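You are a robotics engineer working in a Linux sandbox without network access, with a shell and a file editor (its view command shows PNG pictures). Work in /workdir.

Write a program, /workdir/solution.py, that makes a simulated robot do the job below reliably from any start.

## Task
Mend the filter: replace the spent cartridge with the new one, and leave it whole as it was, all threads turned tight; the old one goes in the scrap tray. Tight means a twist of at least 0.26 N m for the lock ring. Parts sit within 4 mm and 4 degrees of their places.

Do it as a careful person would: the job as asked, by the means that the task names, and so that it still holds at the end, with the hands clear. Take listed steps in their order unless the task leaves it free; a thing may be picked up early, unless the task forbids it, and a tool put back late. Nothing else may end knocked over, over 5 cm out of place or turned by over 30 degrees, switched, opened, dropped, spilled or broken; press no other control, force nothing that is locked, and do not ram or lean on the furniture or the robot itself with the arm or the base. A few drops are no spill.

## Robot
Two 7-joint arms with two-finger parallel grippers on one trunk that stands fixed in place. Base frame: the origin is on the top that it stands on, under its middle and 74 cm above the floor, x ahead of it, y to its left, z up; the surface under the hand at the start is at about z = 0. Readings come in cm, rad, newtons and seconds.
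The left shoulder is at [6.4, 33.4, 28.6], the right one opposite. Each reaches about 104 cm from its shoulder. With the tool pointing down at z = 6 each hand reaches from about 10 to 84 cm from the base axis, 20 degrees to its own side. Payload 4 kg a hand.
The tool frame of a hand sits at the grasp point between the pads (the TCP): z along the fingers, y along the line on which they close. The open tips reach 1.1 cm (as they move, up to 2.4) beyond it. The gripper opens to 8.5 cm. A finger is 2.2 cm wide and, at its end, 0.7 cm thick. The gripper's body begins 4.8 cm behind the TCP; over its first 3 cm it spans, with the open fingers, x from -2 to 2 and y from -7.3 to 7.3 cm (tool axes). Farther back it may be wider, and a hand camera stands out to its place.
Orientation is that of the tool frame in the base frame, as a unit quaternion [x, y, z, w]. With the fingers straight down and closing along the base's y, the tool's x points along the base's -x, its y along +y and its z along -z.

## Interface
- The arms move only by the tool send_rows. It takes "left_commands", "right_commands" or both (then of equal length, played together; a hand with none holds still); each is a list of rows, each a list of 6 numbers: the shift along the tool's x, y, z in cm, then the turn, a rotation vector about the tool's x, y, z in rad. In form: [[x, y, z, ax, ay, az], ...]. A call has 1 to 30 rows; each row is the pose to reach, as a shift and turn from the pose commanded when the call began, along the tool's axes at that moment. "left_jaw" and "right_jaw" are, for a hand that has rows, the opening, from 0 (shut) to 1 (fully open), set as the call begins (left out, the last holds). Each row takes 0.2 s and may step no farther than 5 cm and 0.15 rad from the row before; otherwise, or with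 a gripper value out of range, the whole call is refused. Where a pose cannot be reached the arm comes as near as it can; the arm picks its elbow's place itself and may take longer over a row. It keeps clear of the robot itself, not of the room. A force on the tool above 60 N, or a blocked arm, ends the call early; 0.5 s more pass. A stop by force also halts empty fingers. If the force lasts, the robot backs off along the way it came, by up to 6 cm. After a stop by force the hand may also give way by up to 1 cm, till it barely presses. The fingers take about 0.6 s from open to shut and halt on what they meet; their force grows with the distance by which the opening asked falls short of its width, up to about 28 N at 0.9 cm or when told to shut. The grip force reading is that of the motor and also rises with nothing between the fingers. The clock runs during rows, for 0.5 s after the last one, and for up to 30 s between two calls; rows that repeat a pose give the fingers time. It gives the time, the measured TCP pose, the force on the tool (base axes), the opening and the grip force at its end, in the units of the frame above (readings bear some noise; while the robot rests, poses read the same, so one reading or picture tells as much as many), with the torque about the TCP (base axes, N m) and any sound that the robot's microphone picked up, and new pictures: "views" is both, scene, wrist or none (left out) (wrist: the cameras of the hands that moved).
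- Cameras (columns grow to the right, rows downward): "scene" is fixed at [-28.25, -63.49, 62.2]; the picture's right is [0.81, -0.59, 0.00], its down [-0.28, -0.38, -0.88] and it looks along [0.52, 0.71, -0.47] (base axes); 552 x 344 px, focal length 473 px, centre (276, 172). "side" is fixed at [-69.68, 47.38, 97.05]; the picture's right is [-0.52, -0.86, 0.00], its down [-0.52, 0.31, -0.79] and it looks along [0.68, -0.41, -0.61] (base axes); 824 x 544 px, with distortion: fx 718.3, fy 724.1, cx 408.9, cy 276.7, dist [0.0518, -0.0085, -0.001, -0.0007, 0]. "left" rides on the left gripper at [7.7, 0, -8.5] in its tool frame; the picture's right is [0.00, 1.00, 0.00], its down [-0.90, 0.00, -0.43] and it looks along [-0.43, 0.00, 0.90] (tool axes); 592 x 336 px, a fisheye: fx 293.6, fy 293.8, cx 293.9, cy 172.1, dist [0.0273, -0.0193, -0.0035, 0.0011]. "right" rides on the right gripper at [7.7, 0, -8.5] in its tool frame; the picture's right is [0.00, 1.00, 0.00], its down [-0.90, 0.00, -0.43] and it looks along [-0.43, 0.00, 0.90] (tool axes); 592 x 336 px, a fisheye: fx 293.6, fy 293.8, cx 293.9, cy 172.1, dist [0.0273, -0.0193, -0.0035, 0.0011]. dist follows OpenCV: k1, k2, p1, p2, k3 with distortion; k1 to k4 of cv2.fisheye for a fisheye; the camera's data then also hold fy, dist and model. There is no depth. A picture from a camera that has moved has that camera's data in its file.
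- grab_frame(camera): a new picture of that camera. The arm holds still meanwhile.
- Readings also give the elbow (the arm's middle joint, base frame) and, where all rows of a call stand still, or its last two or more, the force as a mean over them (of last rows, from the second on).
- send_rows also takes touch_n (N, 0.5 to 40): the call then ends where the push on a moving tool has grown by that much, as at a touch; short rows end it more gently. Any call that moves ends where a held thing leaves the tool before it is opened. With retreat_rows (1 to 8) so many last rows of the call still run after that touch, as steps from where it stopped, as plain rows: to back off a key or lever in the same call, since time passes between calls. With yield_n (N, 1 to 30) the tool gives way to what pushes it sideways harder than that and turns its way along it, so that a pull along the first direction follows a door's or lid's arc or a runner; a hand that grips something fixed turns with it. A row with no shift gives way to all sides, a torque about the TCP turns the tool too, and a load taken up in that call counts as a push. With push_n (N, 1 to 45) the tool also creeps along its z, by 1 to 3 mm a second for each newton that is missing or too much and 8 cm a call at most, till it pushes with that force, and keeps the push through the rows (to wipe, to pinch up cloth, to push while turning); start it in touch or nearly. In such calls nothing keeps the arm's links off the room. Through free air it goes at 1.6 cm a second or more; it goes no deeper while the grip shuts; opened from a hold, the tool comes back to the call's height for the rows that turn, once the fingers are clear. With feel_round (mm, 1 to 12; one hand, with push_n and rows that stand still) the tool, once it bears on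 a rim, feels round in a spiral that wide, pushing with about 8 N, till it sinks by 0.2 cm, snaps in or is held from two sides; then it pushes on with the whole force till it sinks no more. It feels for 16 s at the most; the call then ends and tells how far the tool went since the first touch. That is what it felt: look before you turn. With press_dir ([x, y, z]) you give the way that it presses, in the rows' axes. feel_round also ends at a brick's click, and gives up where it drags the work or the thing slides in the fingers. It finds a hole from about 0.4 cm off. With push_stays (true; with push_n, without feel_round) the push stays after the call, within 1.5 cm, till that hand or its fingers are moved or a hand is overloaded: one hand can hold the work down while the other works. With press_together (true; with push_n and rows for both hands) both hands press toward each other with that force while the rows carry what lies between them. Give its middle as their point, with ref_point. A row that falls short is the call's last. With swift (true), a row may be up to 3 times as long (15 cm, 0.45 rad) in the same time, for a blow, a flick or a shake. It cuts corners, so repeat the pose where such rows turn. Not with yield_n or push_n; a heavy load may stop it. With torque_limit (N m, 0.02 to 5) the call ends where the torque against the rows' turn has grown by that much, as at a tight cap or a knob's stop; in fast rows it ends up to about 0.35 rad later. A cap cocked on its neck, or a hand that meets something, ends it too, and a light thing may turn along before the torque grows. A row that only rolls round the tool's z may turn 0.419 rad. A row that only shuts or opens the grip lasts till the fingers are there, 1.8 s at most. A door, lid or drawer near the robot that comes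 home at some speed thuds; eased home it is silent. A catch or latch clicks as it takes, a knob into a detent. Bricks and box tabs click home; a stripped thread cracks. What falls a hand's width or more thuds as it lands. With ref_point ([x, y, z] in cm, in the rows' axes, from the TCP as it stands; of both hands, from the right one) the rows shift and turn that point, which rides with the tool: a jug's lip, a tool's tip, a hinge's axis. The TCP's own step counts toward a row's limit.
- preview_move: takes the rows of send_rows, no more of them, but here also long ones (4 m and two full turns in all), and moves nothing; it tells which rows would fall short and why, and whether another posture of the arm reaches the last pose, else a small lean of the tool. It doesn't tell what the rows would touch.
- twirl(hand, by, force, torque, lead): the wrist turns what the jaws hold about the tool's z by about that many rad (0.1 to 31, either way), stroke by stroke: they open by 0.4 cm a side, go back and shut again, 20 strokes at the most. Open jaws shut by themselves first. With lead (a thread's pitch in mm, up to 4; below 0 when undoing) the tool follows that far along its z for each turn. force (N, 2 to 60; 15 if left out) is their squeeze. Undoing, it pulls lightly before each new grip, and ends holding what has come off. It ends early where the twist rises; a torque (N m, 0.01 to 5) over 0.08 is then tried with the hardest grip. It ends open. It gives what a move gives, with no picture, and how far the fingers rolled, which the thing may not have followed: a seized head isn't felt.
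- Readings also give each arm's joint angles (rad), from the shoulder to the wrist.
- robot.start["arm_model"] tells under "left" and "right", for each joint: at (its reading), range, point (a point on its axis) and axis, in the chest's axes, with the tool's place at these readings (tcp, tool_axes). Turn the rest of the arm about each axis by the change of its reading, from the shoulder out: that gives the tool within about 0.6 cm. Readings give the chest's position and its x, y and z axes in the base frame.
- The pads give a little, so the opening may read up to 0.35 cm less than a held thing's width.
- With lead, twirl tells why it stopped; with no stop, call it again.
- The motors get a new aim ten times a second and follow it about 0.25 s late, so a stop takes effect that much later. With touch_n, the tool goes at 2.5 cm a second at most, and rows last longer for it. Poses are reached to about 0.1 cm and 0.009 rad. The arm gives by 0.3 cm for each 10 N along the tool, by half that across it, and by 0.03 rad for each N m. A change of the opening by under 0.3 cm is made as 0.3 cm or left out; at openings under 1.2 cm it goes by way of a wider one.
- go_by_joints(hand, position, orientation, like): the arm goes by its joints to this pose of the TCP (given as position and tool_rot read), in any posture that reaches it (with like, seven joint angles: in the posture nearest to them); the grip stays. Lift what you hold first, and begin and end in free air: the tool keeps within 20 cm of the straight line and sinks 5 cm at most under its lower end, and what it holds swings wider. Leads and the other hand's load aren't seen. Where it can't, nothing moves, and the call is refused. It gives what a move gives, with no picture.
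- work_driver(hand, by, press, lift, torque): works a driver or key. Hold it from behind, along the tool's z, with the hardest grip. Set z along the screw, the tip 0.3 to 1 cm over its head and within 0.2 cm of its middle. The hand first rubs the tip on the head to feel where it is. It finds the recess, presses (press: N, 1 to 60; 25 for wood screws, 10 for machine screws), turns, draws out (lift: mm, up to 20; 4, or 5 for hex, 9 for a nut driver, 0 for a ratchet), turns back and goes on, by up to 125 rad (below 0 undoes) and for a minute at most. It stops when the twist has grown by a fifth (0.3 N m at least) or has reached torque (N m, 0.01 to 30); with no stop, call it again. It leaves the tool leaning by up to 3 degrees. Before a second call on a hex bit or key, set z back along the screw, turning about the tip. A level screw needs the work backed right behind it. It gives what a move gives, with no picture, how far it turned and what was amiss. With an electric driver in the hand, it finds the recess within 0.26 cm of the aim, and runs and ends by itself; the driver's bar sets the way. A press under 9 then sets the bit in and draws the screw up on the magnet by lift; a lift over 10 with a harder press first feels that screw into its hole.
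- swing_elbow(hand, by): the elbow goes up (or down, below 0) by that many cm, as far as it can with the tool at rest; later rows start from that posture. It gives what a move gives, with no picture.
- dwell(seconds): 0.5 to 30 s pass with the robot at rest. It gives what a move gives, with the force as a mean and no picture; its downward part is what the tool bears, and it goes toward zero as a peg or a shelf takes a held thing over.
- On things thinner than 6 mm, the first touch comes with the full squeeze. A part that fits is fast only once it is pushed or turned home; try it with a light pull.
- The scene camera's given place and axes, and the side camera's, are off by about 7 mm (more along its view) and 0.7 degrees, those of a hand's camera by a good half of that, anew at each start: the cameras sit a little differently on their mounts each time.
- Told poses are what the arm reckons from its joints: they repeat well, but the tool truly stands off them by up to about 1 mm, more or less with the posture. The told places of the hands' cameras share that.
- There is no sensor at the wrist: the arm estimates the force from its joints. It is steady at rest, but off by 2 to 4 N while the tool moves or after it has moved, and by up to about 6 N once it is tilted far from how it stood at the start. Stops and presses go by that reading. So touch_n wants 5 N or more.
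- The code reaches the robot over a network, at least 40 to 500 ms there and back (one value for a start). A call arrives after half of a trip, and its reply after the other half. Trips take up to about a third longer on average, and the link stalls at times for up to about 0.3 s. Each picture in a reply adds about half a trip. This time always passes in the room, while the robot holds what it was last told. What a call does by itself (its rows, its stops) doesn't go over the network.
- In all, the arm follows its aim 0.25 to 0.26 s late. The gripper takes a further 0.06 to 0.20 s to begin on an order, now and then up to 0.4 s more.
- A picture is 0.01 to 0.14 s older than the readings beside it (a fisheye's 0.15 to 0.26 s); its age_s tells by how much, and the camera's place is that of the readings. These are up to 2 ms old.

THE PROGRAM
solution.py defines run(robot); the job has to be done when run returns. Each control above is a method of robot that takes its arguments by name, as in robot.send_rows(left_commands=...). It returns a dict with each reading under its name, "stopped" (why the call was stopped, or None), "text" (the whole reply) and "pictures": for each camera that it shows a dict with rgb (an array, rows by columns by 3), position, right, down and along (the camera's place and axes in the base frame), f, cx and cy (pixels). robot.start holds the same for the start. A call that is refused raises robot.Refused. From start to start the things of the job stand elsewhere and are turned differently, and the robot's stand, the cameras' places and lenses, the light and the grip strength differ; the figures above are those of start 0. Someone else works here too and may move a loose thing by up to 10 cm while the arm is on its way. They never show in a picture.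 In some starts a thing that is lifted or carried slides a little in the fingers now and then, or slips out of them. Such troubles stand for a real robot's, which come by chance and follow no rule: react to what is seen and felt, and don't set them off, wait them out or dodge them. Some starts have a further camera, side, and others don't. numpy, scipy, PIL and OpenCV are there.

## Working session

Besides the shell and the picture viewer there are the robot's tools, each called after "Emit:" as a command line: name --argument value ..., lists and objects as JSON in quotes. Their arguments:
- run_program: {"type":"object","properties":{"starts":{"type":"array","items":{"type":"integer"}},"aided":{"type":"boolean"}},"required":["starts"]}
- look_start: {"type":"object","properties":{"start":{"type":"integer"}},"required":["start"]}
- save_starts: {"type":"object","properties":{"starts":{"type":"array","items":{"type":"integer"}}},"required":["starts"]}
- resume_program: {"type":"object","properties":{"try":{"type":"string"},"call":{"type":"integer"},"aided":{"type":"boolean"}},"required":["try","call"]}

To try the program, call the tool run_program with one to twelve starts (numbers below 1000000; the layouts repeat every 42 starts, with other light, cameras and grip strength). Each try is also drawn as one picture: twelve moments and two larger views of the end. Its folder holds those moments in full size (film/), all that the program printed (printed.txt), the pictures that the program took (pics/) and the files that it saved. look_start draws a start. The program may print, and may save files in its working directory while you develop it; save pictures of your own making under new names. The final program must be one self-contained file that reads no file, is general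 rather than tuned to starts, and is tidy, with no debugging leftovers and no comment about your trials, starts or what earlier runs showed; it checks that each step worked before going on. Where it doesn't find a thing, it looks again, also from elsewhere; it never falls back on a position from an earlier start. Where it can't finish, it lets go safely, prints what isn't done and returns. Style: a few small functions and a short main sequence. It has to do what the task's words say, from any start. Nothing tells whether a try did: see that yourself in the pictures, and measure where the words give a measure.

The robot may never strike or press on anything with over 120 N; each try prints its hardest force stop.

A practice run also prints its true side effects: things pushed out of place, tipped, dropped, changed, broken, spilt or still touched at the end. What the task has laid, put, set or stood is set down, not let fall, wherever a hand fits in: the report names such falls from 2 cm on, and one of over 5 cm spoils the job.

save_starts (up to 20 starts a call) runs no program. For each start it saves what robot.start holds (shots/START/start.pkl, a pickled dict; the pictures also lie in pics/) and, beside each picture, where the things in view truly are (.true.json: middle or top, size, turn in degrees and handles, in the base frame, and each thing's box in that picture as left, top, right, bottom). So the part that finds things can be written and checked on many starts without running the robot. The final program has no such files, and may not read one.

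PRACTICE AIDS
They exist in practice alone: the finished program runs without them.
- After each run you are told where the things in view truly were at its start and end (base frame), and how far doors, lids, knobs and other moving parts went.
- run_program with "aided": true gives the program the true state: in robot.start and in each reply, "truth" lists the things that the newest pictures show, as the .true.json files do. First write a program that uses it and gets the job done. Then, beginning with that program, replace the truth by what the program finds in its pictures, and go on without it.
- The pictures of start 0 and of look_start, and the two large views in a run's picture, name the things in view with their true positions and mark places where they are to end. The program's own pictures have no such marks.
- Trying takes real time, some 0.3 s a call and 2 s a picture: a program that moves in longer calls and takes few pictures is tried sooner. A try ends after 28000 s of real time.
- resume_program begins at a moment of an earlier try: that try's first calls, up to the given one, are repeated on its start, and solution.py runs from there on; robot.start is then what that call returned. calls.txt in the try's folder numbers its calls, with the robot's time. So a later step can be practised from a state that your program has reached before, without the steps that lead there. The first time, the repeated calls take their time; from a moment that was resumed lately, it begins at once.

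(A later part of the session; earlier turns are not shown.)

View /workdir/runs/069_start300/film.png

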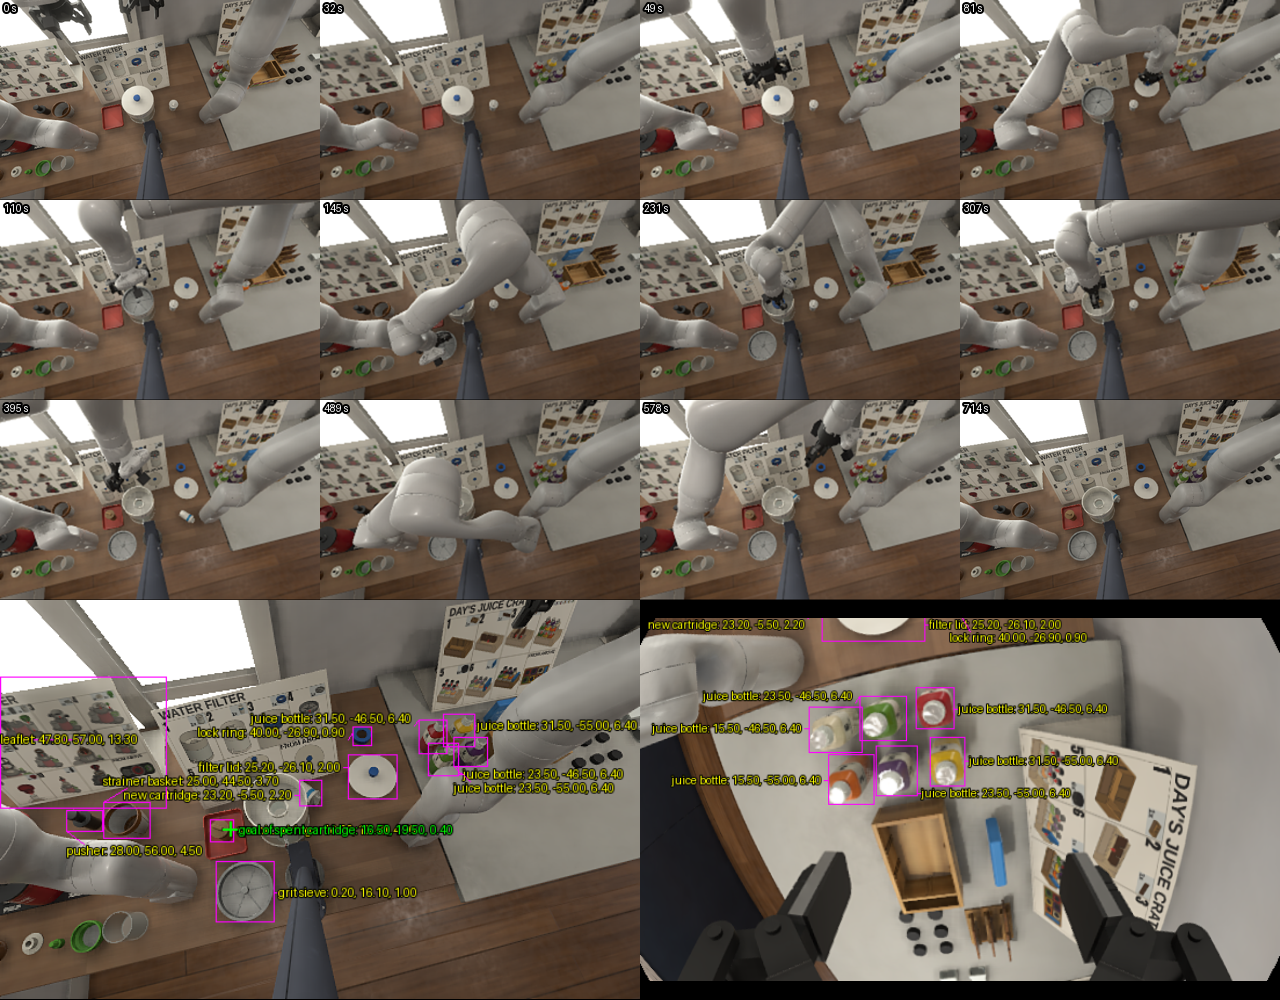

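View /workdir/runs/069_start308/film.png

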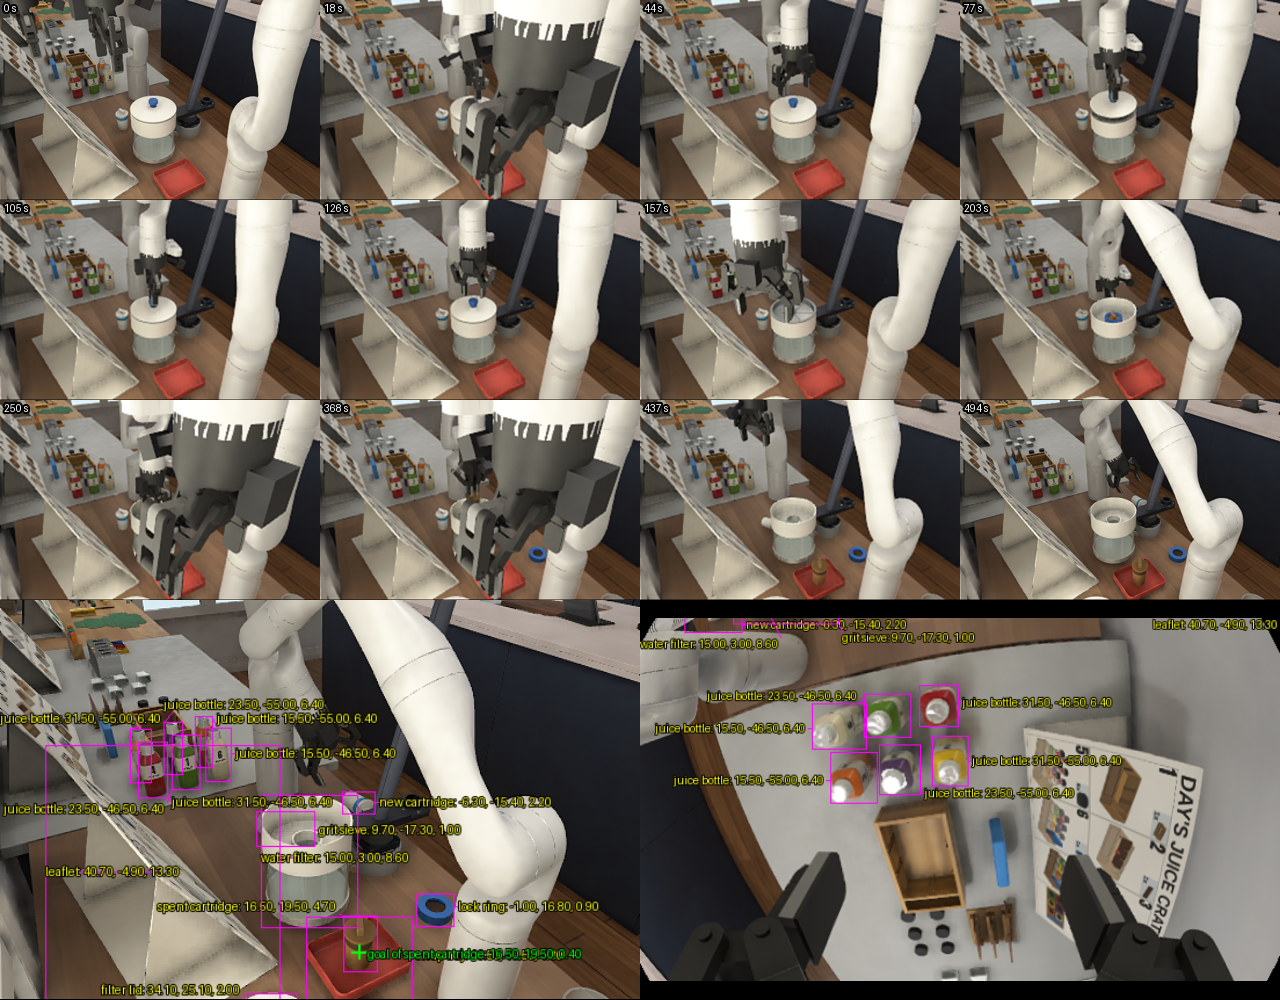

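```bash
cd /workdir; ls runs/069_start300 runs/069_start300/pics | tr '\n' ' '; echo; awk '$2>370{printf "%s:%s:%s ", $1,$2,substr($4,1,4)}' runs/069_start300/calls.txt; echo; echo; awk '$2>370{printf "%s:%s:%s ", $1,$2,substr($4,1,4)}' runs/069_start308/calls.txt; ls runs/069_start308/pics | tail -8 | tr '\n' ' '
```

```text
runs/069_start300: calls.txt film film.png pics printed.txt solution.py  runs/069_start300/pics: 000_left.json 000_left.png 000_right.json 000_right.png 000_scene.json 000_scene.png 000_side.json 000_side.png 003_right.json 003_right.png 006_right.json 006_right.png 008_right.json 008_right.png 011_right.json 011_right.png 013_right.json 013_right.png 016_right.json 016_right.png 020_left.json 020_left.png 023_left.json 023_left.png 025_left.json 025_left.png 028_left.json 028_left.png 030_left.json 030_left.png 033_left.json 033_left.png 037_left.json 037_left.png 040_left.json 040_left.png 042_left.json 042_left.png 050_left.json 050_left.png 058_left.json 058_left.png 062_left.json 062_left.png 069_right.json 069_right.png 071_right.json 071_right.png 074_right.json 074_right.png 081_right.json 081_right.png 089_right.json 089_right.png 093_right.json 093_right.png 097_right.json 097_right.png 100_right.json 100_right.png 102_right.json 102_right.png 111_right.json 111_right.png 118_right.json 118_right.png 122_right.json 122_right.png 126_left.json 126_left.png 130_right.json 130_right.png 132_right.json 132_right.png 134_right.json 134_right.png 137_right.json 137_right.png 139_right.json 139_right.png 145_right.json 145_right.png 152_right.json 152_right.png 158_left.json 158_left.png 160_left.json 160_left.png 162_left.json 162_left.png 164_left.json 164_left.png 176_left.json 176_left.png 181_left.json 181_left.png 183_left.json 183_left.png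 190_left.json 190_left.png 198_left.json 198_left.png 206_left.json 206_left.png 209_left.json 209_left.png 215_left.json 215_left.png 222_left.json 222_left.png 226_left.json 226_left.png 228_left.json 228_left.png 231_left.json 231_left.png 243_left.json 243_left.png 252_left.json 252_left.png 258_left.json 258_left.png 262_right.json 262_right.png 264_right.json 264_right.png 267_right.json 267_right.png 270_left.json 270_left.png 273_left.json 273_left.png 275_left.json 275_left.png 277_left.json 277_left.png 282_right.json 282_right.png 284_right.json 284_right.png 286_right.json 286_right.png 289_left.json 289_left.png 293_right.json 293_right.png 
138:370.4:send 139:372.8:send 140:374.2:send 141:375.8:send 142:377.2:send 143:378.6:send 144:380.4:send 145:381.6:send 146:384.2:go_b 147:384.3:grab 148:394.9:go_b 149:395.0:prev 150:397.4:send 151:397.5:grab 152:406.7:send 153:406.8:grab 154:410.7:send 155:412.3:send 156:414.5:send 157:417.3:send 158:420.1:send 159:420.1:grab 160:428.7:send 161:430.3:send 162:432.7:send 163:434.5:send 164:436.1:send 165:439.4:go_b 166:439.5:grab 167:443.5:go_b 168:443.6:prev 169:448.4:go_b 170:448.5:prev 171:451.5:go_b 172:451.6:prev 173:454.8:send 174:454.9:grab 175:464.1:send 176:464.2:grab 177:468.3:send 178:469.9:send 179:472.3:send 180:475.1:send 181:477.9:send 182:478.0:grab 183:488.9:send 184:491.4:send 185:492.8:send 186:494.4:send 187:496.0:send 188:496.1:grab 189:499.2:send 190:506.3:go_b 191:506.4:prev 192:506.5:grab 193:509.5:send 194:509.6:grab 195:519.0:send 196:519.1:grab 197:523.0:send 198:525.1:send 199:527.5:send 200:530.7:send 201:533.5:send 202:538.4:send 203:540.0:send 204:541.6:send 205:543.4:send 206:548.2:go_b 207:548.2:grab 208:555.0:go_b 209:555.1:prev 210:559.9:go_b 211:560.0:prev 212:560.0:prev 213:563.6:go_b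 214:563.7:prev 215:566.2:send 216:566.3:grab 217:574.4:send 218:576.6:send 219:578.2:send 220:587.2:go_b 221:587.3:grab 222:599.4:go_b 223:604.9:go_b 224:605.0:prev 225:605.0:grab 226:608.0:send 227:608.1:grab 228:614.3:go_b 229:614.4:grab 230:621.4:go_b 231:628.6:go_b 232:628.6:grab 233:631.8:go_b 234:631.9:prev 235:632.0:grab 236:634.3:send 237:634.4:grab 238:642.4:go_b 239:642.5:grab 240:654.0:go_b 241:659.5:go_b 242:659.6:prev 243:659.7:grab 244:661.9:send 245:662.0:grab 246:667.8:go_b 247:667.9:grab 248:674.9:go_b 249:682.1:go_b 250:682.2:grab 251:690.9:go_b 252:702.1:go_b 253:702.2:grab 254:713.7:go_b 

142:371.8:send 143:371.9:grab 144:379.8:send 145:382.3:send 146:383.9:send 147:385.5:send 148:387.1:send 149:387.2:grab 150:389.9:send 151:396.7:go_b 152:400.1:go_b 153:400.2:prev 154:400.3:grab 155:402.9:send 156:403.1:grab 157:409.6:send 158:409.7:grab 159:412.5:send 160:412.6:grab 161:415.3:send 162:416.9:send 163:419.3:send 164:420.7:send 165:422.1:send 166:423.7:send 167:425.7:send 168:427.3:send 169:437.3:go_b 170:437.4:grab 171:443.8:go_b 172:443.9:prev 173:446.5:send 174:446.6:grab 175:455.7:send 176:455.8:grab 177:459.9:send 178:461.6:send 179:464.0:send 180:466.9:send 181:470.6:send 182:470.7:grab 183:481.3:send 184:483.9:send 185:485.5:send 186:487.1:send 187:488.8:send 188:488.9:grab 189:489.9:send 190:490.7:send 191:491.7:send 192:492.5:send 193:493.3:send 194:494.1:send 206_left.json 206_left.png 208_left.json 208_left.png 215_left.json 215_left.png 222_left.json 222_left.png 
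```

```bash
cd /workdir && md5sum solution.py final_069.py && wc -l src/*.py && cat mk.sh && ls runs | tail -20
```

```text
2074f688316660e6a6e38705d647b945  solution.py
2074f688316660e6a6e38705d647b945  final_069.py
  119 src/1_head.py
  246 src/2_vision.py
   64 src/3_plan.py
  146 src/4_hand.py
  133 src/5_scene.py
  402 src/6_job.py
   91 src/9_debug.py
 1201 total
#!/bin/bash
cd /workdir; cat src/[1-8]_*.py > core.py
if [ "$1" = final ]; then cp core.py solution.py; else cat core.py src/9_debug.py $1 > solution.py; fi
python -c "import ast;ast.parse(open('solution.py').read())"; rm -f log.txt
068_start108
068_start109
068_start110
068_start111
068_start200
068_start205
068_start211
068_start95
069_start300
069_start301
069_start302
069_start303
069_start304
069_start305
069_start306
069_start307
069_start308
069_start309
069_start310
069_start311
```

```bash
cd /workdir && cat src/6_job.py
```

```text
# ---------------------------------------------------------------- choosing hand, grip and place

def grips(part, turn, where):
    """Yaws at which the fingers can take the part, each with the width, the skew and the drawback of that grip."""
    if part.lying:
        return [(turn + k, part.width, 0, 0) for k in range(-720, 361, 360 if where == FILTER else 180)]
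    if part in (NEW, SPENT):
        by_faces = [(turn + k + skew, part.width, skew, abs(skew) / 10)
                    for k in range(-540, 361, 180) for skew in range(-45, 46, 15)]
        return by_faces + [(turn + k, TAB_LENGTH, 0, 1) for k in range(-450, 271, 180)]
    return [(yaw, part.width, 0, 0) for yaw in range(-255, 256, 30)]


def leans(part, pose):
    """The hand may lean away from what stands near, unless it has a thread to undo."""
    if part is RING and pose[2] > 5:
        return [UPRIGHT]
    angles = (0, 0.2, -0.2, 0.4, -0.4)
    return [(roll, pitch, 0) for roll in (angles if part.lying else [0]) for pitch in angles]


def grip_pose(way, pose):
    """Where the TCP goes, and how the hand leans, to take a part that lies so."""
    lean = about_vertical(-way.yaw).apply(tilt(pose).as_rotvec()) + way.lean
    return pose[:3] + tilt(pose).apply(UP) * grip_height(way.part, way.lean), lean


def worth(room):
    """What so much room round the hand is worth: little beyond 3 cm, and a lack of it weighs heavily."""
    return np.minimum(room, 3) + 3 * np.minimum(room - 0.5, 0)


def ways(scene, part, where):
    """Ways to bring the part there: the roomiest and easiest first, and those that have snagged last."""
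    pose, (goals, spare) = scene.poses[part], scene.goals(part, where)
    marks = part.spokes.count if part.spokes and where == FILTER else 0
    turn = wrap(scene.first_turns.get(part, 0) - pose[5], 360 / marks) if marks else 0
    changes = np.array([change for change in range(-180, 181, 30) if change % part.period == 0])
    room_at_goals = functools.cache(lambda *hold: np.minimum(scene.plan.room(part, goals, *hold), spare))
    ranked = []
    for hand, grip, lean in itertools.product(scene.hands, grips(part, pose[5], where), leans(part, pose)):
        yaw, width, skew, drawback = grip
        drawback += hand.strain(pose, yaw) + (part is RING and hand is scene.left)
        drawback += 7 * sum(snag.hand is hand and abs(snag.yaw - yaw) < 20 for snag in scene.snags)
        if drawback > 15 or not len(goals):
            continue
        opening, ends = width + PLAY + abs(skew) / 25, yaw - skew + turn + changes
        merit = worth(np.array([room_at_goals(round(end) % 360, lean, width + PLAY) for end in ends]))
        merit += worth(scene.plan.room(part, pose[None, :3], yaw, lean, opening)) - hand.strain(goals, ends[:, None])
        merit -= from_place(pose, goals) / 30 + abs(changes)[:, None] / 200 + abs(yaw) / 1000
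        end, goal = np.unravel_index(np.argmax(merit), merit.shape)
        ranked.append((merit.max() - drawback - 12 * np.linalg.norm(lean),
                       Way(part, hand, yaw, lean, width, opening, goals[goal], ends[end])))
    return [way for merit, way in sorted(ranked, key=lambda entry: -entry[0]) if merit > -60]


def choose(scene, part, where):
    """The best way that the arm can go, or None. Its hand is left above the filter."""
    for rank, way in enumerate(ways(scene, part, where)):
        hand, home = way.hand, at(scene.poses[BODY], HIGH)
        yaw = way.end_yaw if where == FILTER else way.yaw
        yaw -= hand.side * (hand.wind(home, yaw) - np.clip(hand.wind(home, yaw), -150, 150))
        point, lean = grip_pose(way, scene.poses[part])
        above = np.r_[point + backward(way.yaw, lean) * (TRAVEL - point[2]), way.yaw, lean]
        path = [np.r_[home, yaw, UPRIGHT], above, np.r_[point, way.yaw, lean], above]
        path += [np.r_[at(way.goal, z), way.end_yaw, way.lean] for z in (TRAVEL, way.goal[2] + part.grip)]
        if rank == 0 or hand.reaches(path):
            scene.take(hand, home, yaw)
            if hand.reaches(path):
                return way
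            hand.park()
    return None


def prepare(scene, part, where):
    """The next move of the part, with its goal seen anew. It goes by way of a free spot on the table
    if no hand can bring it there at once, or if it may lie askew after a fall."""
    askew = (part.lying or part is RING) and where == FILTER and not scene.lies(part, ASIDE)
    way = (not askew and choose(scene, part, where)) or choose(scene, part, ASIDE)
    if way is None:
        raise Trouble(f'no hand can take the {part.name}')
    if way.goal[2] == 0:
        return way
    if where == TRAY:
        scene.find_tray([way.hand.look()])
    elif part in (LID, SIEVE) and scene.poses[part][2] > 5:
        scene.seek(part, [way.hand.look()])
    else:
        scene.seek(SIEVE if part is LID else BODY, [way.hand.look()])
    goal = scene.goals(part, where)[0][0]
    if scene.busy is not way.hand or from_place(way.goal, goal) > 1.5:
        raise Trouble(f'the place for the {part.name} has moved')
    return way._replace(goal=goal)


# ---------------------------------------------------------------- moving a part

def reach_for(scene, way):
    """Comes down over the part, looking again on the way, until the fingers stand round its grip."""
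    part, hand, planned = way.part, way.hand, scene.poses[way.part]
    point, lean = grip_pose(way, planned)
    hand.go(point + backward(way.yaw, lean) * max(TRAVEL - point[2], 12), way.yaw, lean, jaw=OPEN)
    for gap in (7, 0) if part.lying else (7, 3.2, 0):
        pose = scene.see(hand, part, close=gap == 0)
        turned = part.spokes and abs(wrap(pose[5] - planned[5], 360 / part.spokes.count)) > 6
        if from_place(planned, pose) > (2.5 if part.lying else 1.5) or turned:
            raise Trouble(f'the {part.name} has moved')
        point, lean = grip_pose(way, pose)
        point += backward(way.yaw, lean) * gap
        stop = hand.move(point, way.yaw, lean, jaw=OPEN if gap == 7 else way.opening,
                         step=2 if gap else 0.5, touch_n=12 if gap else 8)
        if np.linalg.norm(hand.position - point) > (2.2 if part.lying else 0.6):
            scene.snags.append(way)
            raise Trouble(stop or f'the {part.name} is out of reach')


def holds(way):
    return abs(way.hand.width - way.width) < 0.35


def check_hold(way):
    if not holds(way):
        raise Trouble(f'the {way.part.name} is not in the fingers')


def grasp(way):
    way.hand.grip(0)
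    check_hold(way)


def clearing(part, place):
    """How far a part has to rise from this place to be free of what is round it."""
    return 9.0 if part.edge > 5 and place[2] > 5 else 3.0


def pick(scene, way):
    """Takes the part, undoes its thread if it sits on one, and lifts it clear."""
    reach_for(scene, way)
    grasp(way)
    hand, pose = way.hand, scene.poses[way.part]
    if way.part is RING and from_place(scene.poses[BODY], pose) < 1 and abs(pose[2] - RING.seat) < 1:
        unscrew(scene, way)
    out = UP if pose[2] > 5 else backward(hand.yaw, hand.lean)
    hand.go(hand.position + out * clearing(way.part, pose), None, hand.lean, step=0.5, touch_n=12)


def hang(way):
    """The way from the held part's underside to the TCP; the part may have slid down in the fingers."""
    usual = UP * grip_height(way.part, way.lean)
    expected = way.hand.position - usual
    pose, share = fit([way.hand.look()], way.part, np.r_[expected, 0, 0], (0.1, 0.1, 0.6, 0, 0))
    seen = share > 0.4 and from_place(expected, pose) < 0.25 and not way.part.lying
    return usual + UP * (expected[2] - pose[2]) * (seen and abs(expected[2] - pose[2]) > 0.25)


def is_upturned(way):
    """Whether the ring in the fingers shows its hollow side."""
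    pose = np.r_[way.hand.position - hang(way), 0, 0]
    return np.median(unevenness(way.hand.look(), RING, pose)) > 0.22


def lower(way, end):
    """Lowers the held part till it touches, and on after a touch far above. Tells whether the TCP came to this end."""
    part, hand, attitude = way.part, way.hand, (way.end_yaw, way.lean)
    slack = 2.5 if part.lying else 0.5 if part is RING and way.goal[2] > 5 else 1.2
    stop = hand.move(end + UP * clearing(part, way.goal), *attitude, step=2, touch_n=12)
    for _ in range(0 if stop else 3):
        check_hold(way)
        stop = hand.move(end - UP * 1.2, *attitude, step=0.4, touch_n=7, yield_n=4)
        if hand.position[2] < end[2] + 2.8:
            break
    check_hold(way)
    return stop and abs(hand.position[2] - end[2]) < slack


def set_down(scene, way):
    """Carries the held part over its goal and lowers it; tells whether it came down on it."""
    way.hand.back_off(TRAVEL)
    check_hold(way)
    way.hand.go(at(way.goal, TRAVEL), way.end_yaw, way.lean)
    end = way.goal + hang(way)
    arrived = lower(way, end)
    scene.poses[way.part] = np.r_[way.goal + way.hand.position - end, 0, 0, 0]
    return arrived


def take_over(scene, way):
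    """Shuts the fingers on the part that the other hand holds, and draws that hand away."""
    grasp(way)
    scene.busy, holder = way.hand, scene.other(way.hand)
    holder.grip(OPEN)
    holder.move(holder.position + backward(holder.yaw, holder.lean) * 10, None, holder.lean)
    return way


def turn_upright(scene, way):
    """Turns the toppled new cartridge upright in the air, where the other hand takes it by its tab."""
    holder, taker = way.hand, scene.other(way.hand)
    holder.back_off(HIGH)
    check_hold(way)
    holder.go(AHEAD, holder.side * 180)
    holder.go(at((AHEAD[0], holder.side * -10), HIGH), holder.side * 250, (0, way.lean[1] - np.pi / 2, 0))
    place = holder.position - UP * CARTRIDGE_MIDDLE
    for yaw in (100, 190, 10):
        taker.swing(place + UP * 22, taker.side * yaw)
        pose = recognise(taker.look(), NEW, place, 3, place[2])
        if pose is None:
            continue
        scene.note(NEW, pose)
        for onward in (way for way in ways(scene, NEW, FILTER) if way.hand is taker):
            reach_for(scene, onward)
            return take_over(scene, onward)
    raise Trouble('the other hand cannot take the new cartridge')


def turn_over(scene, way):
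    """Holds the upturned ring out to the side, where the other hand takes it from its top."""
    holder, taker = way.hand, scene.other(way.hand)
    holder.back_off(HIGH)
    holder.go(AHEAD, holder.side * 180)
    holder.go(MEETING, holder.side * 270, (0, way.lean[1] - np.pi / 2, 0))
    check_hold(way)
    out, lean = heading(taker.side * 90), (holder.side * np.pi / 2, 0, 0)
    point = holder.position + out * (grip_height(RING, way.lean) + RING.grip - RING.edge)
    taker.go(point + out * 8, 0, lean)
    taker.go(point, 0, lean, step=0.5, touch_n=12)
    return take_over(scene, way._replace(hand=taker, yaw=0, lean=UPRIGHT, end_yaw=0))


def put_back(scene, way, source):
    """After a failed move: sets the part down where it came from, or notes where it was lost."""
    scene.other(way.hand).let_go()
    scene.other(way.hand).park()
    if not holds(way):
        scene.poses[way.part] = np.r_[way.hand.position[:2], np.zeros(4)]
        return
    if way.goal[2] == 0:
        scene.plan.block(way.goal, 2)
    way.hand.move(at(way.hand.position, max(way.hand.position[2], TRAVEL)), None, way.hand.lean)
    set_down(scene, way._replace(goal=source, end_yaw=way.yaw))


def carry(scene, way):
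    """Brings the picked part to its goal, lets go and looks at it. Gives the part as it lies there."""
    source = scene.poses[way.part][:3]
    try:
        if way.part.lying and way.goal[2] > 5:
            way = turn_upright(scene, way)
        elif way.part is RING and way.goal[2] > 5 and is_upturned(way):
            way = turn_over(scene, way)
        scene.other(way.hand).park()
        if not set_down(scene, way):
            raise Trouble(f'the {way.part.name} did not come down in its place')
    except Trouble:
        put_back(scene, way, source)
        raise
    scene.poses[way.part][:3] = way.goal
    way.hand.grip(way.width + PLAY)
    way.hand.back_off(way.hand.position[2] + 7)
    way.hand.grip(OPEN)
    scene.see(way.hand, way.part)
    return way.part


def transfer(scene, part, where):
    """Moves a part until it is seen to lie where it should. What fell into the filter is set in anew."""
    form, scene.snags = part if part in scene.poses else scene.seek(part), []
    for _ in range(8):
        try:
            if where == FILTER or not scene.lies(form, where):
                way = prepare(scene, form, where)
                pick(scene, way)
                form = carry(scene, way)
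            if scene.lies(form, where):
                return
        except Trouble as trouble:
            print(f'Looking again: {trouble}')
            scene.busy.let_go()
            form = scene.seek(part)
    if not scene.lies(form, where):
        raise Trouble(f'the {part.name} could not be put {where}')


# ---------------------------------------------------------------- the thread

def twirl(hand, sense, ending, **options):
    """Runs the ring along its thread until the robot tells of this ending."""
    for _ in range(3):
        stop = hand.call('twirl', hand=hand.name, by=20 * sense, force=30, lead=THREAD_PITCH_MM * sense, **options)
        if stop and ending in stop:
            return
    raise Trouble(stop or 'the ring turns without end')


def unscrew(scene, way):
    """Undoes the ring. If it has dropped back onto the thread's start, it comes free only after a turn inward."""
    if scene.undone:
        way.hand.call('twirl', hand=way.hand.name, by=1.0, force=30, lead=THREAD_PITCH_MM)
    twirl(way.hand, -1, 'come off')
    scene.undone = True
    grasp(way)


def brace(hand, body, azimuth):
    """Holds the filter down with the shut fingertips on its rim."""
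    out, yaw, lean = heading(azimuth), azimuth - 90, (-0.44, 0, 0)
    tip = at(body, BODY.edge) + out * (BODY.radius - 0.2) + backward(yaw, lean) * 2.4
    hand.swing(tip + out * 14 + UP * 18, 0)
    for away, above in ((12, 14), (1.5, 4), (0, 1.5)):
        hand.go(tip + out * away + UP * above, yaw, lean, jaw=0)
    if not hand.move(tip - UP * 1.5, yaw, lean, step=0.3, touch_n=6):
        raise Trouble('the rim of the filter was not felt')
    hand.send([[0] * 6] * 8, push_n=35, push_stays=True, press_dir=hand.rotation.inv().apply(-UP).tolist())


def unbrace(hand):
    hand.move(hand.position + UP * 4, None, hand.lean)
    hand.park()
    hand.grip(OPEN)


def stroke(way):
    """Grips the ring, turns on by 30 degrees in short steps and goes back open. Gives the mean twist."""
    hand, home, idle = way.hand, way.hand.position, way.hand.read('torque')[2]
    grasp(way)
    twists = []
    for _ in range(9):
        hand.send([[0, 0, 0, 0, 0, 0.0195 * (i + 1)] for i in range(3)])
        twists.append(hand.read('torque')[2] - idle)
    hand.grip(way.opening)
    hand.go(home, way.yaw)
    return np.mean(twists)


def screw_home(scene, way):
    """Runs the ring down, then turns it on while the other hand holds the filter. Gives the twist that it bore."""
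    scene.take(way.hand, at(scene.poses[BODY], HIGH), way.yaw)
    reach_for(scene, way)
    grasp(way)
    twirl(way.hand, 1, 'rose', torque=0.15)
    way.hand.let_go()
    scene.poses[RING][2] = RING.seat
    scene.take(way.hand, at(scene.poses[BODY], HIGH), way.yaw)
    reach_for(scene, way)
    brace(scene.other(way.hand), scene.poses[BODY], way.yaw)
    twists = [stroke(way)]
    while len(twists) < 3 and twists[-1] < 2.5 * TIGHT_NM:
        twists.append(stroke(way))
    return np.mean(twists[-2:])


def tighten(scene):
    """Screws the ring home until its twist is well over what is asked."""
    way = Way(RING, scene.right, 50, UPRIGHT, RING.width, RING.width + PLAY, None, None)
    for _ in range(3):
        try:
            twist = screw_home(scene, way)
        except Trouble as trouble:
            print(f'Trying again: {trouble}')
            twist = 0
        way.hand.grip(way.opening)
        unbrace(scene.left)
        way.hand.let_go()
        if twist > 1.3 * TIGHT_NM:
            print(f'The lock ring is tight: it bore {twist:.2f} N m.')
            return
        scene.seek(RING)
        if not scene.lies(RING, FILTER):
            transfer(scene, RING, FILTER)
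    raise Trouble('the ring did not get tight')


# ---------------------------------------------------------------- the job

STEPS = [('find the things', Scene.survey),
         ('lay the lid aside', transfer, LID, ASIDE),
         ('lay the sieve aside', transfer, SIEVE, ASIDE),
         ('undo the lock ring', transfer, RING, ASIDE),
         ('put the spent cartridge in the tray', transfer, SPENT, TRAY),
         ('put the new cartridge in', transfer, NEW, FILTER),
         ('put the lock ring on', transfer, RING, FILTER),
         ('turn the lock ring tight', tighten),
         ('put the sieve back', transfer, SIEVE, FILTER),
         ('put the lid back', transfer, LID, FILTER)]


def run(robot):
    scene = Scene(robot)
    for done, (_, step, *arguments) in enumerate(STEPS):
        try:
            step(scene, *arguments)
        except Trouble as trouble:
            print(f'Stopped: {trouble}. Not done:', '; '.join(what for what, *_ in STEPS[done:]))
            break
    else:
        print('The filter is mended.')
    for hand in (scene.busy, scene.other(scene.busy)):
        with contextlib.suppress(Trouble):
            hand.let_go()
            hand.park()
```

```bash
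cd /workdir && cat src/1_head.py src/3_plan.py src/4_hand.py src/5_scene.py
```

```text
"""Replaces the cartridge of a water filter.

The lid, the sieve and the lock ring are laid aside, the spent cartridge goes into the scrap tray,
the new one goes in, and the filter is put together again with its ring turned tight.
All things are found with the hands' cameras. Lengths are in cm, yaws and turns in degrees, leans in rad.
"""
import contextlib
import functools
import itertools
from collections import namedtuple

import cv2
import numpy as np
from scipy import ndimage
from scipy.optimize import least_squares
from scipy.signal import fftconvolve
from scipy.spatial.transform import Rotation as Rot


class Part(namedtuple('Part', 'name colour radius edge wall seat grip width period spokes band', defaults=[None] * 5)):
    """A round part; it is the same part whether upright or lying. Heights count from its underside.

    edge, wall: top and depth of its widest outline.    seat: height of its underside in the filter.
    grip, width: height of the TCP and width held.      period: turns that make no odds.
    spokes: the marks that show its turn.               band: the colour by which it is known when lying.
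    """

    @property
    def lying(self):
        return self.band is not None

    def __eq__(self, other):
        return self.name == other.name

    def __hash__(self):
        return hash(self.name)


Colour = namedtuple('Colour', 'warm red spread')
Spokes = namedtuple('Spokes', 'count height start end beside contrast')
Way = namedtuple('Way', 'part hand yaw lean width opening goal end_yaw')

PALE, BLUE, BROWN = Colour(-0.4, -0.03, 0.2), Colour(-1.1, 0.04, 0.5), Colour(0.21, -0.16, 0.16)
CYAN, DRAB = Colour(-1.25, -0.4, 0.37), Colour(0.0, -0.07, 0.12)
BODY = Part('filter', PALE, 7.4, 17.2, 0, 0)
LID = Part('lid', PALE, 7.42, 1.0, 0, 16.9, 4.3, 2.95, 360)
SIEVE = Part('sieve', PALE, 7.4, 2.0, 0.3, 15.6, 3.1, 1.76, 360, Spokes(6, 0.3, 1.8, 5.0, 0.4, 0.01))
RING = Part('lock ring', BLUE, 3.0, 1.8, 0, 12.4, 2.2, 5.9, 30)
NEW = Part('new cartridge', PALE, 2.45, 7.0, 0.3, 6.7, 9.7, 1.0, 180, Spokes(2, 8.6, -1.2, 1.2, 1.0, 0.035))
SPENT = NEW._replace(name='spent cartridge', colour=BROWN, period=30)
TOPPLED = {part: Part(part.name, part.colour, 4.5, 4.4, 0, 13.2, 2.3, 4.15, 30, band=band)
           for part, band in ((NEW, CYAN), (SPENT, DRAB))}
KNOB_TOP, TAB_LENGTH, CARTRIDGE_MIDDLE = 4.0, 3.0, 4.3
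INNER_FLOOR, TRAY_FLOOR, TRAY_RIM = 12.1, 0.4, 2.5
THREAD_LENGTH, THREAD_PITCH_MM, TIGHT_NM = 0.45, 3, 0.26

ASIDE, TRAY, FILTER = 'aside', 'in the scrap tray', 'in the filter'
AHEAD, MEETING = np.array([20.0, 0.0, 36.0]), np.array([30.0, 0.0, 50.0])
CLEAR, TRAVEL, HIGH = 23.0, 30.0, 36.0
OPEN, PLAY = 8.5, 1.8
UP, UPRIGHT, DOWN = np.array([0.0, 0.0, 1.0]), (0, 0, 0), Rot.from_quat([0, 1, 0, 0])


class Trouble(Exception):
    """A step did not work."""


# ---------------------------------------------------------------- geometry

def at(xy, z):
    return np.array([xy[0], xy[1], z], float)


def heading(degrees):
    return np.array([np.cos(np.radians(degrees)), np.sin(np.radians(degrees)), 0.0])


def wrap(angle, period=360.0):
    return (angle + period / 2) % period - period / 2


def from_place(xy, points):
    return np.hypot(points[..., 0] - xy[0], points[..., 1] - xy[1])


def level(centre, half, cell, z):
    """A square grid of points in a level plane."""
    steps = np.arange(-half, half + cell / 2, cell)
    x, y = np.meshgrid(centre[0] + steps, centre[1] + steps, indexing='ij')
    return np.stack([x, y, np.full_like(x, z)], -1)


def about_vertical(degrees):
    return Rot.from_euler('z', degrees, degrees=True)


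def tilt(pose):
    """A pose holds the middle of a part's underside, the two components of its lean, and its turn."""
    return Rot.from_rotvec([pose[3], pose[4], 0])


def lean_of(axis):
    """The rotation vector that takes the vertical to this axis."""
    side = np.cross(UP, axis)
    return side * np.arctan2(np.linalg.norm(side), axis[2]) / max(np.linalg.norm(side), 1e-9)


def tool_rotation(yaw, lean):
    """Fingers down, leant by a rotation vector, then turned by yaw about the vertical."""
    return about_vertical(yaw) * Rot.from_rotvec(lean) * DOWN


def backward(yaw, lean):
    return -tool_rotation(yaw, lean).apply(UP)


def grip_height(part, lean):
    """A leaning hand grips higher, so that its lower fingertip stays clear."""
    return part.grip + 2 * abs(lean[0]) + 0.7 * abs(lean[1])


# ---------------------------------------------------------------- room on the table

CELL, LAYERS = 0.5, (0, 5, 12)
TABLE = level((15, 0), 42, CELL, 0)


def clearance(bare):
    """How far each cell of the table lies within a large bare area."""
    labels, _ = ndimage.label(ndimage.binary_closing(bare, np.ones((2, 2))))
    large = (np.bincount(labels.ravel()) * CELL ** 2 > 300)[labels] & (labels > 0)
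    return (ndimage.distance_transform_edt(large) - ndimage.distance_transform_edt(~large)) * CELL


def hand_shape(opening):
    """Points on the outside of a hand in its tool frame: fingertips, knuckles, camera and wrist."""
    half = [(x, opening / 2 + 0.7, 1.5) for x in (1.1, -1.1)]
    half += [(x, y, -4.5) for x in (2, -2) for y in (0, opening / 2 + 3)]
    half += [(0, 7.3, -6.5), (9.8, 0, -6.5), (8.5, 2.5, -6.5)]
    half += [(x, y, z) for x, y in ((4.6, 4.6), (0, 7.3), (-4.6, 4.6), (-6.3, 0)) for z in (-8.5, -16)]
    return np.array(sorted({(x, y * side, z) for x, y, z in half for side in (1, -1)}))


class Plan:
    """The table from above: how far it is to the nearest thing that reaches up to each of three heights.
    The parts count by their known poses, all else by where two pictures show no table."""

    def __init__(self, views, hands, poses):
        self.poses = poses
        bare = np.where(TABLE[..., 1] < 0, *(is_wood(view.sample(TABLE)) for view in views))
        layers = [clearance(bare)]
        for part in (BODY, NEW):
            bare |= from_place(poses[part], TABLE) < part.radius + 3
        for z in LAYERS[1:]:
            behind = np.array([view.sample(TABLE + UP * z) for view in views])
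            bare |= (is_wood(behind) | is_red(behind)).any(0)
            layers.append(clearance(bare))
        self.free = np.array(layers)
        self.block((0, 0), 7.0)
        for hand in hands:
            self.block(hand.shoulder, 9.5)

    def block(self, xy, radius):
        self.free = np.minimum(self.free, from_place(xy, TABLE) - radius)

    def distance(self, points, but):
        """How far it is from each point to the nearest thing at its height, other than this part."""
        x, y, z = np.moveaxis(points - TABLE[0, 0], -1, 0)
        gaps = [np.where(z < pose[2] + part.edge + 0.7, from_place(pose, points) - part.radius, np.inf)
                for part, pose in self.poses.items() if part.name != but.name]
        cells = [np.digitize(z, LAYERS[1:]), x / CELL, y / CELL]
        return np.min(gaps + [ndimage.map_coordinates(self.free, cells, order=1, cval=-9)], 0)

    def spots(self, part):
        """Where the part could be laid, and how much is to spare round it."""
        points = TABLE[::2, ::2].reshape(-1, 3)
        spare = self.distance(points, part) - max(part.radius, 4.5)
        return points[spare > 0.5], spare[spare > 0.5]

    def room(self, part, places, yaw, lean, opening):
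        """How far the hand stays from other things when it holds the part at these places."""
        shape = tool_rotation(yaw, lean).apply(hand_shape(opening)) + UP * grip_height(part, lean)
        return np.where(places[:, 2] > 5, np.inf, self.distance(places[:, None] + shape, part).min(1))


# ---------------------------------------------------------------- one arm

class Hand:
    """One arm, moved in the base frame. Both hands share the newest readings."""

    def __init__(self, robot, name, readings):
        self.robot, self.name, self.readings = robot, name, readings
        self.side = 1 if name == 'left' else -1
        self.shoulder = np.add(readings['chest position'], readings['arm_model'][name]['point'][1])
        self.mount, self.wood = np.zeros(6), None

    def read(self, what):
        return np.array(self.readings[self.name + '_' + what], float)

    @property
    def position(self):
        return self.read('position')

    @property
    def rotation(self):
        return Rot.from_quat(self.read('tool_rot'))

    @property
    def width(self):
        return float(self.read('width'))

    @property
    def lean(self):
        return about_vertical(-self.yaw).apply(lean_of(-self.rotation.apply(UP)))

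    @property
    def yaw(self):
        """The turn about the vertical, counted on past a half turn as the wrist joint has it."""
        x = (Rot.from_rotvec(-lean_of(-self.rotation.apply(UP))) * self.rotation).apply([-1, 0, 0])
        rough = self.bearing(self.position) + self.side * (180 - np.degrees(self.read('joint angles')[6]))
        return rough + wrap(np.degrees(np.arctan2(x[1], x[0])) - rough)

    def bearing(self, points):
        return np.degrees(np.arctan2(points[..., 1] - self.shoulder[1], points[..., 0] - self.shoulder[0]))

    def wind(self, points, yaw):
        """How far the wrist joint is wound from the middle of its range at these poses."""
        return self.side * (yaw - self.bearing(points)) - 180

    def strain(self, points, yaw):
        """Zero where the arm works with ease; it grows toward the ends of its reach and of the wrist's turn."""
        stretch = np.maximum(np.abs(from_place(self.shoulder, points) - 44.5) - 18.5, 0)
        wind = np.abs(self.wind(points, yaw))
        return stretch + np.maximum(wind - 140, 0) / 15 + 99 * (wind > 165)

    def call(self, method, **options):
        try:
            self.readings.update(getattr(self.robot, method)(**options))
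        except self.robot.Refused as refusal:
            raise Trouble(f'{method} was refused: {refusal}') from None
        return self.readings['stopped']

    def look(self):
        self.call('grab_frame', camera=self.name)
        view = View(self.readings['pictures'][self.name], self.mount, self.wood)
        self.wood = view.wood
        return view

    def send(self, rows, jaw=None, **options):
        options[self.name + '_commands'] = np.array(rows, float).tolist()
        if jaw is not None:
            options[self.name + '_jaw'] = min(jaw / OPEN, 1.0)
        return self.call('send_rows', **options)

    def rows_to(self, poses):
        back = self.rotation.inv()
        return np.array([np.r_[back.apply(p[:3] - self.position), (back * tool_rotation(p[3], p[4:])).as_rotvec()]
                         for p in poses])

    def line_to(self, end, step, turn_step, start=None):
        """Poses (position, yaw, lean) in steps along a straight way."""
        start = np.r_[self.position, self.yaw, self.lean] if start is None else start
        way = end - start
        turn = np.radians(abs(way[3])) + np.linalg.norm(way[4:])
        count = int(max(np.linalg.norm(way[:3]) / step, turn / turn_step)) + 1
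        return [start + way * (i + 1) / count for i in range(count)]

    def reaches(self, poses):
        """Whether the arm could go through these poses from where it stands."""
        path = [None]
        for pose in poses:
            path += self.line_to(pose, 99, 2.0, path[-1])
        try:
            reply = self.robot.preview_move(**{self.name + '_commands': self.rows_to(path[1:]).tolist()})
        except self.robot.Refused:
            return False
        return reply['text'].startswith('every row is in reach')

    def move(self, position, yaw=None, lean=UPRIGHT, step=3.0, **options):
        """Goes straight to a pose; gives the reason if it was stopped on the way."""
        poses = self.line_to(np.r_[position, self.yaw if yaw is None else yaw, lean], step, 0.13)
        for first in range(0, len(poses), 22):
            stretch = poses[first:first + 22]
            stop = self.send(self.rows_to(stretch + stretch[-1:] * 2), **options)
            if stop or np.linalg.norm(self.position - stretch[-1][:3]) > 1.5:
                return stop or 'the pose is out of reach'
        return None

    def go(self, *pose, **options):
        stop = self.move(*pose, **options)
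        if stop:
            raise Trouble(stop)

    def grip(self, width):
        self.send([[0] * 6] * 3, width)

    def back_off(self, z):
        """Draws back along the fingers, or else straight up, to this height or at least clear of the things."""
        for way in (backward(self.yaw, self.lean), UP):
            rise = z - self.position[2]
            stop = rise > 0.5 and self.move(self.position + way * rise / max(way[2], 0.7), None, self.lean)
            if not stop or self.position[2] > min(z - 3, CLEAR):
                return
        raise Trouble(stop)

    def let_go(self):
        """Lowers what the fingers may hold till it rests, opens them and draws back."""
        if self.width > 0.5 and self.read('finger_force') > 10:
            self.move(at(self.position, 2), None, self.lean, step=0.5, touch_n=7)
        if self.width < OPEN - 0.5:
            self.grip(self.width + PLAY)
            self.back_off(max(TRAVEL, self.position[2] + 5))
            self.grip(OPEN)
        self.back_off(TRAVEL)

    def swing(self, position, yaw, lean=UPRIGHT):
        """Goes to a pose high above the table, with the elbow put back over the arm's line."""
        self.back_off(HIGH)
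        like = [-self.side * np.radians(self.bearing(position)), 0.2, 0, 1.6, 0, 1.3,
                -np.radians(self.wind(position, yaw))]
        stop = self.call('go_by_joints', hand=self.name, position=position.tolist(),
                         orientation=tool_rotation(yaw, lean).as_quat().tolist(), like=list(map(float, like)))
        if stop:
            raise Trouble(stop)

    def park(self):
        aside = np.array([34.0, self.side * 48, 44])
        if np.linalg.norm(self.position - aside) > 3:
            self.swing(aside, self.side * 100)


# ---------------------------------------------------------------- knowing where things are

class Scene:
    """The two hands, and what their pictures have told of the things."""

    def __init__(self, robot):
        readings = dict(robot.start)
        self.right, self.left = self.hands = [Hand(robot, name, readings) for name in ('right', 'left')]
        self.busy, self.plan, self.tray, self.undone = self.right, None, None, False
        self.poses, self.first_turns, self.snags = {}, {}, []
        self.winds = itertools.cycle((-70, 20, 100))

    def other(self, hand):
        return self.left if hand is self.right else self.right

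    def take(self, hand, position, yaw, lean=UPRIGHT):
        """Brings one hand over the table and the other out of its way."""
        self.other(hand).park()
        self.busy = hand
        hand.swing(position, yaw, lean)

    def views_of(self, place, hands=None):
        """Pictures of a place, first from above it and then from all round."""
        hands = hands or [self.busy, self.other(self.busy)]
        spots = [place[:3]] * 2 + [place[:3] + heading(angle) * 15 for angle in (135, -135, -45, 45, 180, 0)]
        for spot, hand in itertools.product(spots, hands):
            bearing = hand.bearing(spot)
            above = at(hand.shoulder + heading(bearing) * np.clip(from_place(hand.shoulder, spot), 30, 52), HIGH)
            try:
                self.take(hand, above, bearing + hand.side * (next(self.winds) + 180))
            except Trouble:
                continue
            yield hand.look()

    def calibrate(self, hand):
        """Looks over this hand's half of the table, and sets its camera right on the outline of the lid."""
        self.take(hand, np.array([AHEAD[0], hand.side * 17, 42]), 0, (0, 0.44, 0))
        overview = hand.look()
        for view in itertools.chain([overview], self.views_of(at(AHEAD, 0), [hand])):
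            lid = recognise(view, LID, AHEAD, 25, LID.seat)
            if lid is None:
                continue
            self.take(hand, at(lid, HIGH), hand.side * 10)
            views = [hand.look()]
            for z, yaw in ((25, 10), (25, 100), (25, 190), (HIGH, 190)):
                hand.go(at(lid, z), hand.side * yaw)
                views.append(hand.look())
            found, share = fit(views, LID, np.r_[at(lid, LID.seat), np.zeros(8)],
                               (2, 2, 0, 0, 0, 0.4, 0.4, 0.8, 0.01, 0.01, 0.01), (1.5, 1, 0.5, 0.25, 0.15))
            if share > 0.7:
                hand.mount = found[5:]
                overview.set_mount(hand.mount)
                self.note(LID, np.r_[found[:5], 0])
                return overview
        raise Trouble('the filter was not found')

    def survey(self):
        overviews = [self.calibrate(hand) for hand in self.hands]
        self.find_tray(overviews)
        self.seek(NEW, overviews)
        self.plan = Plan(overviews, self.hands, self.poses)

    def note(self, part, pose):
        """A seated part also tells where the filter is, and how that part is to be turned in the end."""
        self.poses[part] = pose
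        if abs(pose[2] - part.seat) < 0.3 and not part.lying:
            self.poses[BODY] = np.r_[pose[:2], np.zeros(4)]
            self.first_turns.setdefault(NEW if part is SPENT else part, pose[5])

    def find_tray(self, views=()):
        near = self.poses[BODY] if self.tray is None else self.tray
        for view in itertools.chain(views, self.views_of(near)):
            tray = locate_tray(view, near)
            if tray is not None:
                self.tray = tray
                return
        raise Trouble('the scrap tray was not found')

    def regions(self, part):
        """Where a part may be (place, radius, height), the likeliest first."""
        body = self.poses[BODY]
        if part not in self.poses:
            return [(body, 36, 0)] if part is NEW else [(body, 12, part.seat)]
        last = self.poses[part]
        if part is BODY:
            return [(last, 20, 0)]
        heights = (part.seat, part.seat + 1.5, BODY.edge) + (INNER_FLOOR,) * (part.radius < 5)
        in_filter = [(body, 6, z) for z in heights if from_place(body, last) < BODY.radius + part.radius + 3]
        if part.lying:
            return [(last, 24, 0)] + in_filter[:1]
        return [(last, 12, last[2])] + in_filter + [(last, 24, 0), (last, 24, 1.5)]

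    def seek(self, part, views=()):
        """Looks for a part in these views, and then from elsewhere. Gives it as it is found: upright or lying."""
        body = self.poses[BODY]
        forms = [part, TOPPLED[part]] if part in TOPPLED and part in self.poses else [part]
        for view in itertools.chain(views, self.views_of(self.poses.get(part, body))):
            for form, region in ((form, region) for form in forms for region in self.regions(form)):
                pose = recognise(view, form, *region)
                if pose is not None and (pose[2] > form.seat - 0.6 or from_place(body, pose) > BODY.radius):
                    self.note(form, pose)
                    return form
        raise Trouble(f'the {part.name} was not found')

    def see(self, hand, part, close=False):
        """Takes the part's pose anew from where the hand stands. From close by, the fingers hide its turn."""
        before = self.poses[part]
        pose = locate(hand.look(), part, before, 3, before[2])
        if pose is None:
            raise Trouble(f'the {part.name} is not where it was')
        if close or np.isnan(pose[5]):
            pose[5] = before[5]
        self.note(part, pose)
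        return pose

    def goals(self, part, where):
        """The places for the part's underside, and how much is to spare round each."""
        if where == ASIDE:
            return self.plan.spots(part)
        seat = at(self.poses[BODY], TRAVEL - 5 if part.lying else part.seat + THREAD_LENGTH * (part is RING))
        return np.array([self.tray if where == TRAY else seat]), np.array([np.inf])

    def lies(self, part, where):
        """Whether the part was last seen to lie properly there."""
        pose = self.poses[part]
        if where == ASIDE:
            return pose[2] < 0.3 and self.plan.distance(pose[None, :3], part)[0] > part.radius - 1
        if where == TRAY:
            return pose[2] < 1 and from_place(self.tray, pose) < (2.5 if part.lying else 4)
        seat = self.goals(part, FILTER)[0][0]
        return from_place(seat, pose) < 0.35 and abs(pose[2] - seat[2]) < 0.5 and tilt(pose).magnitude() < 0.05
```

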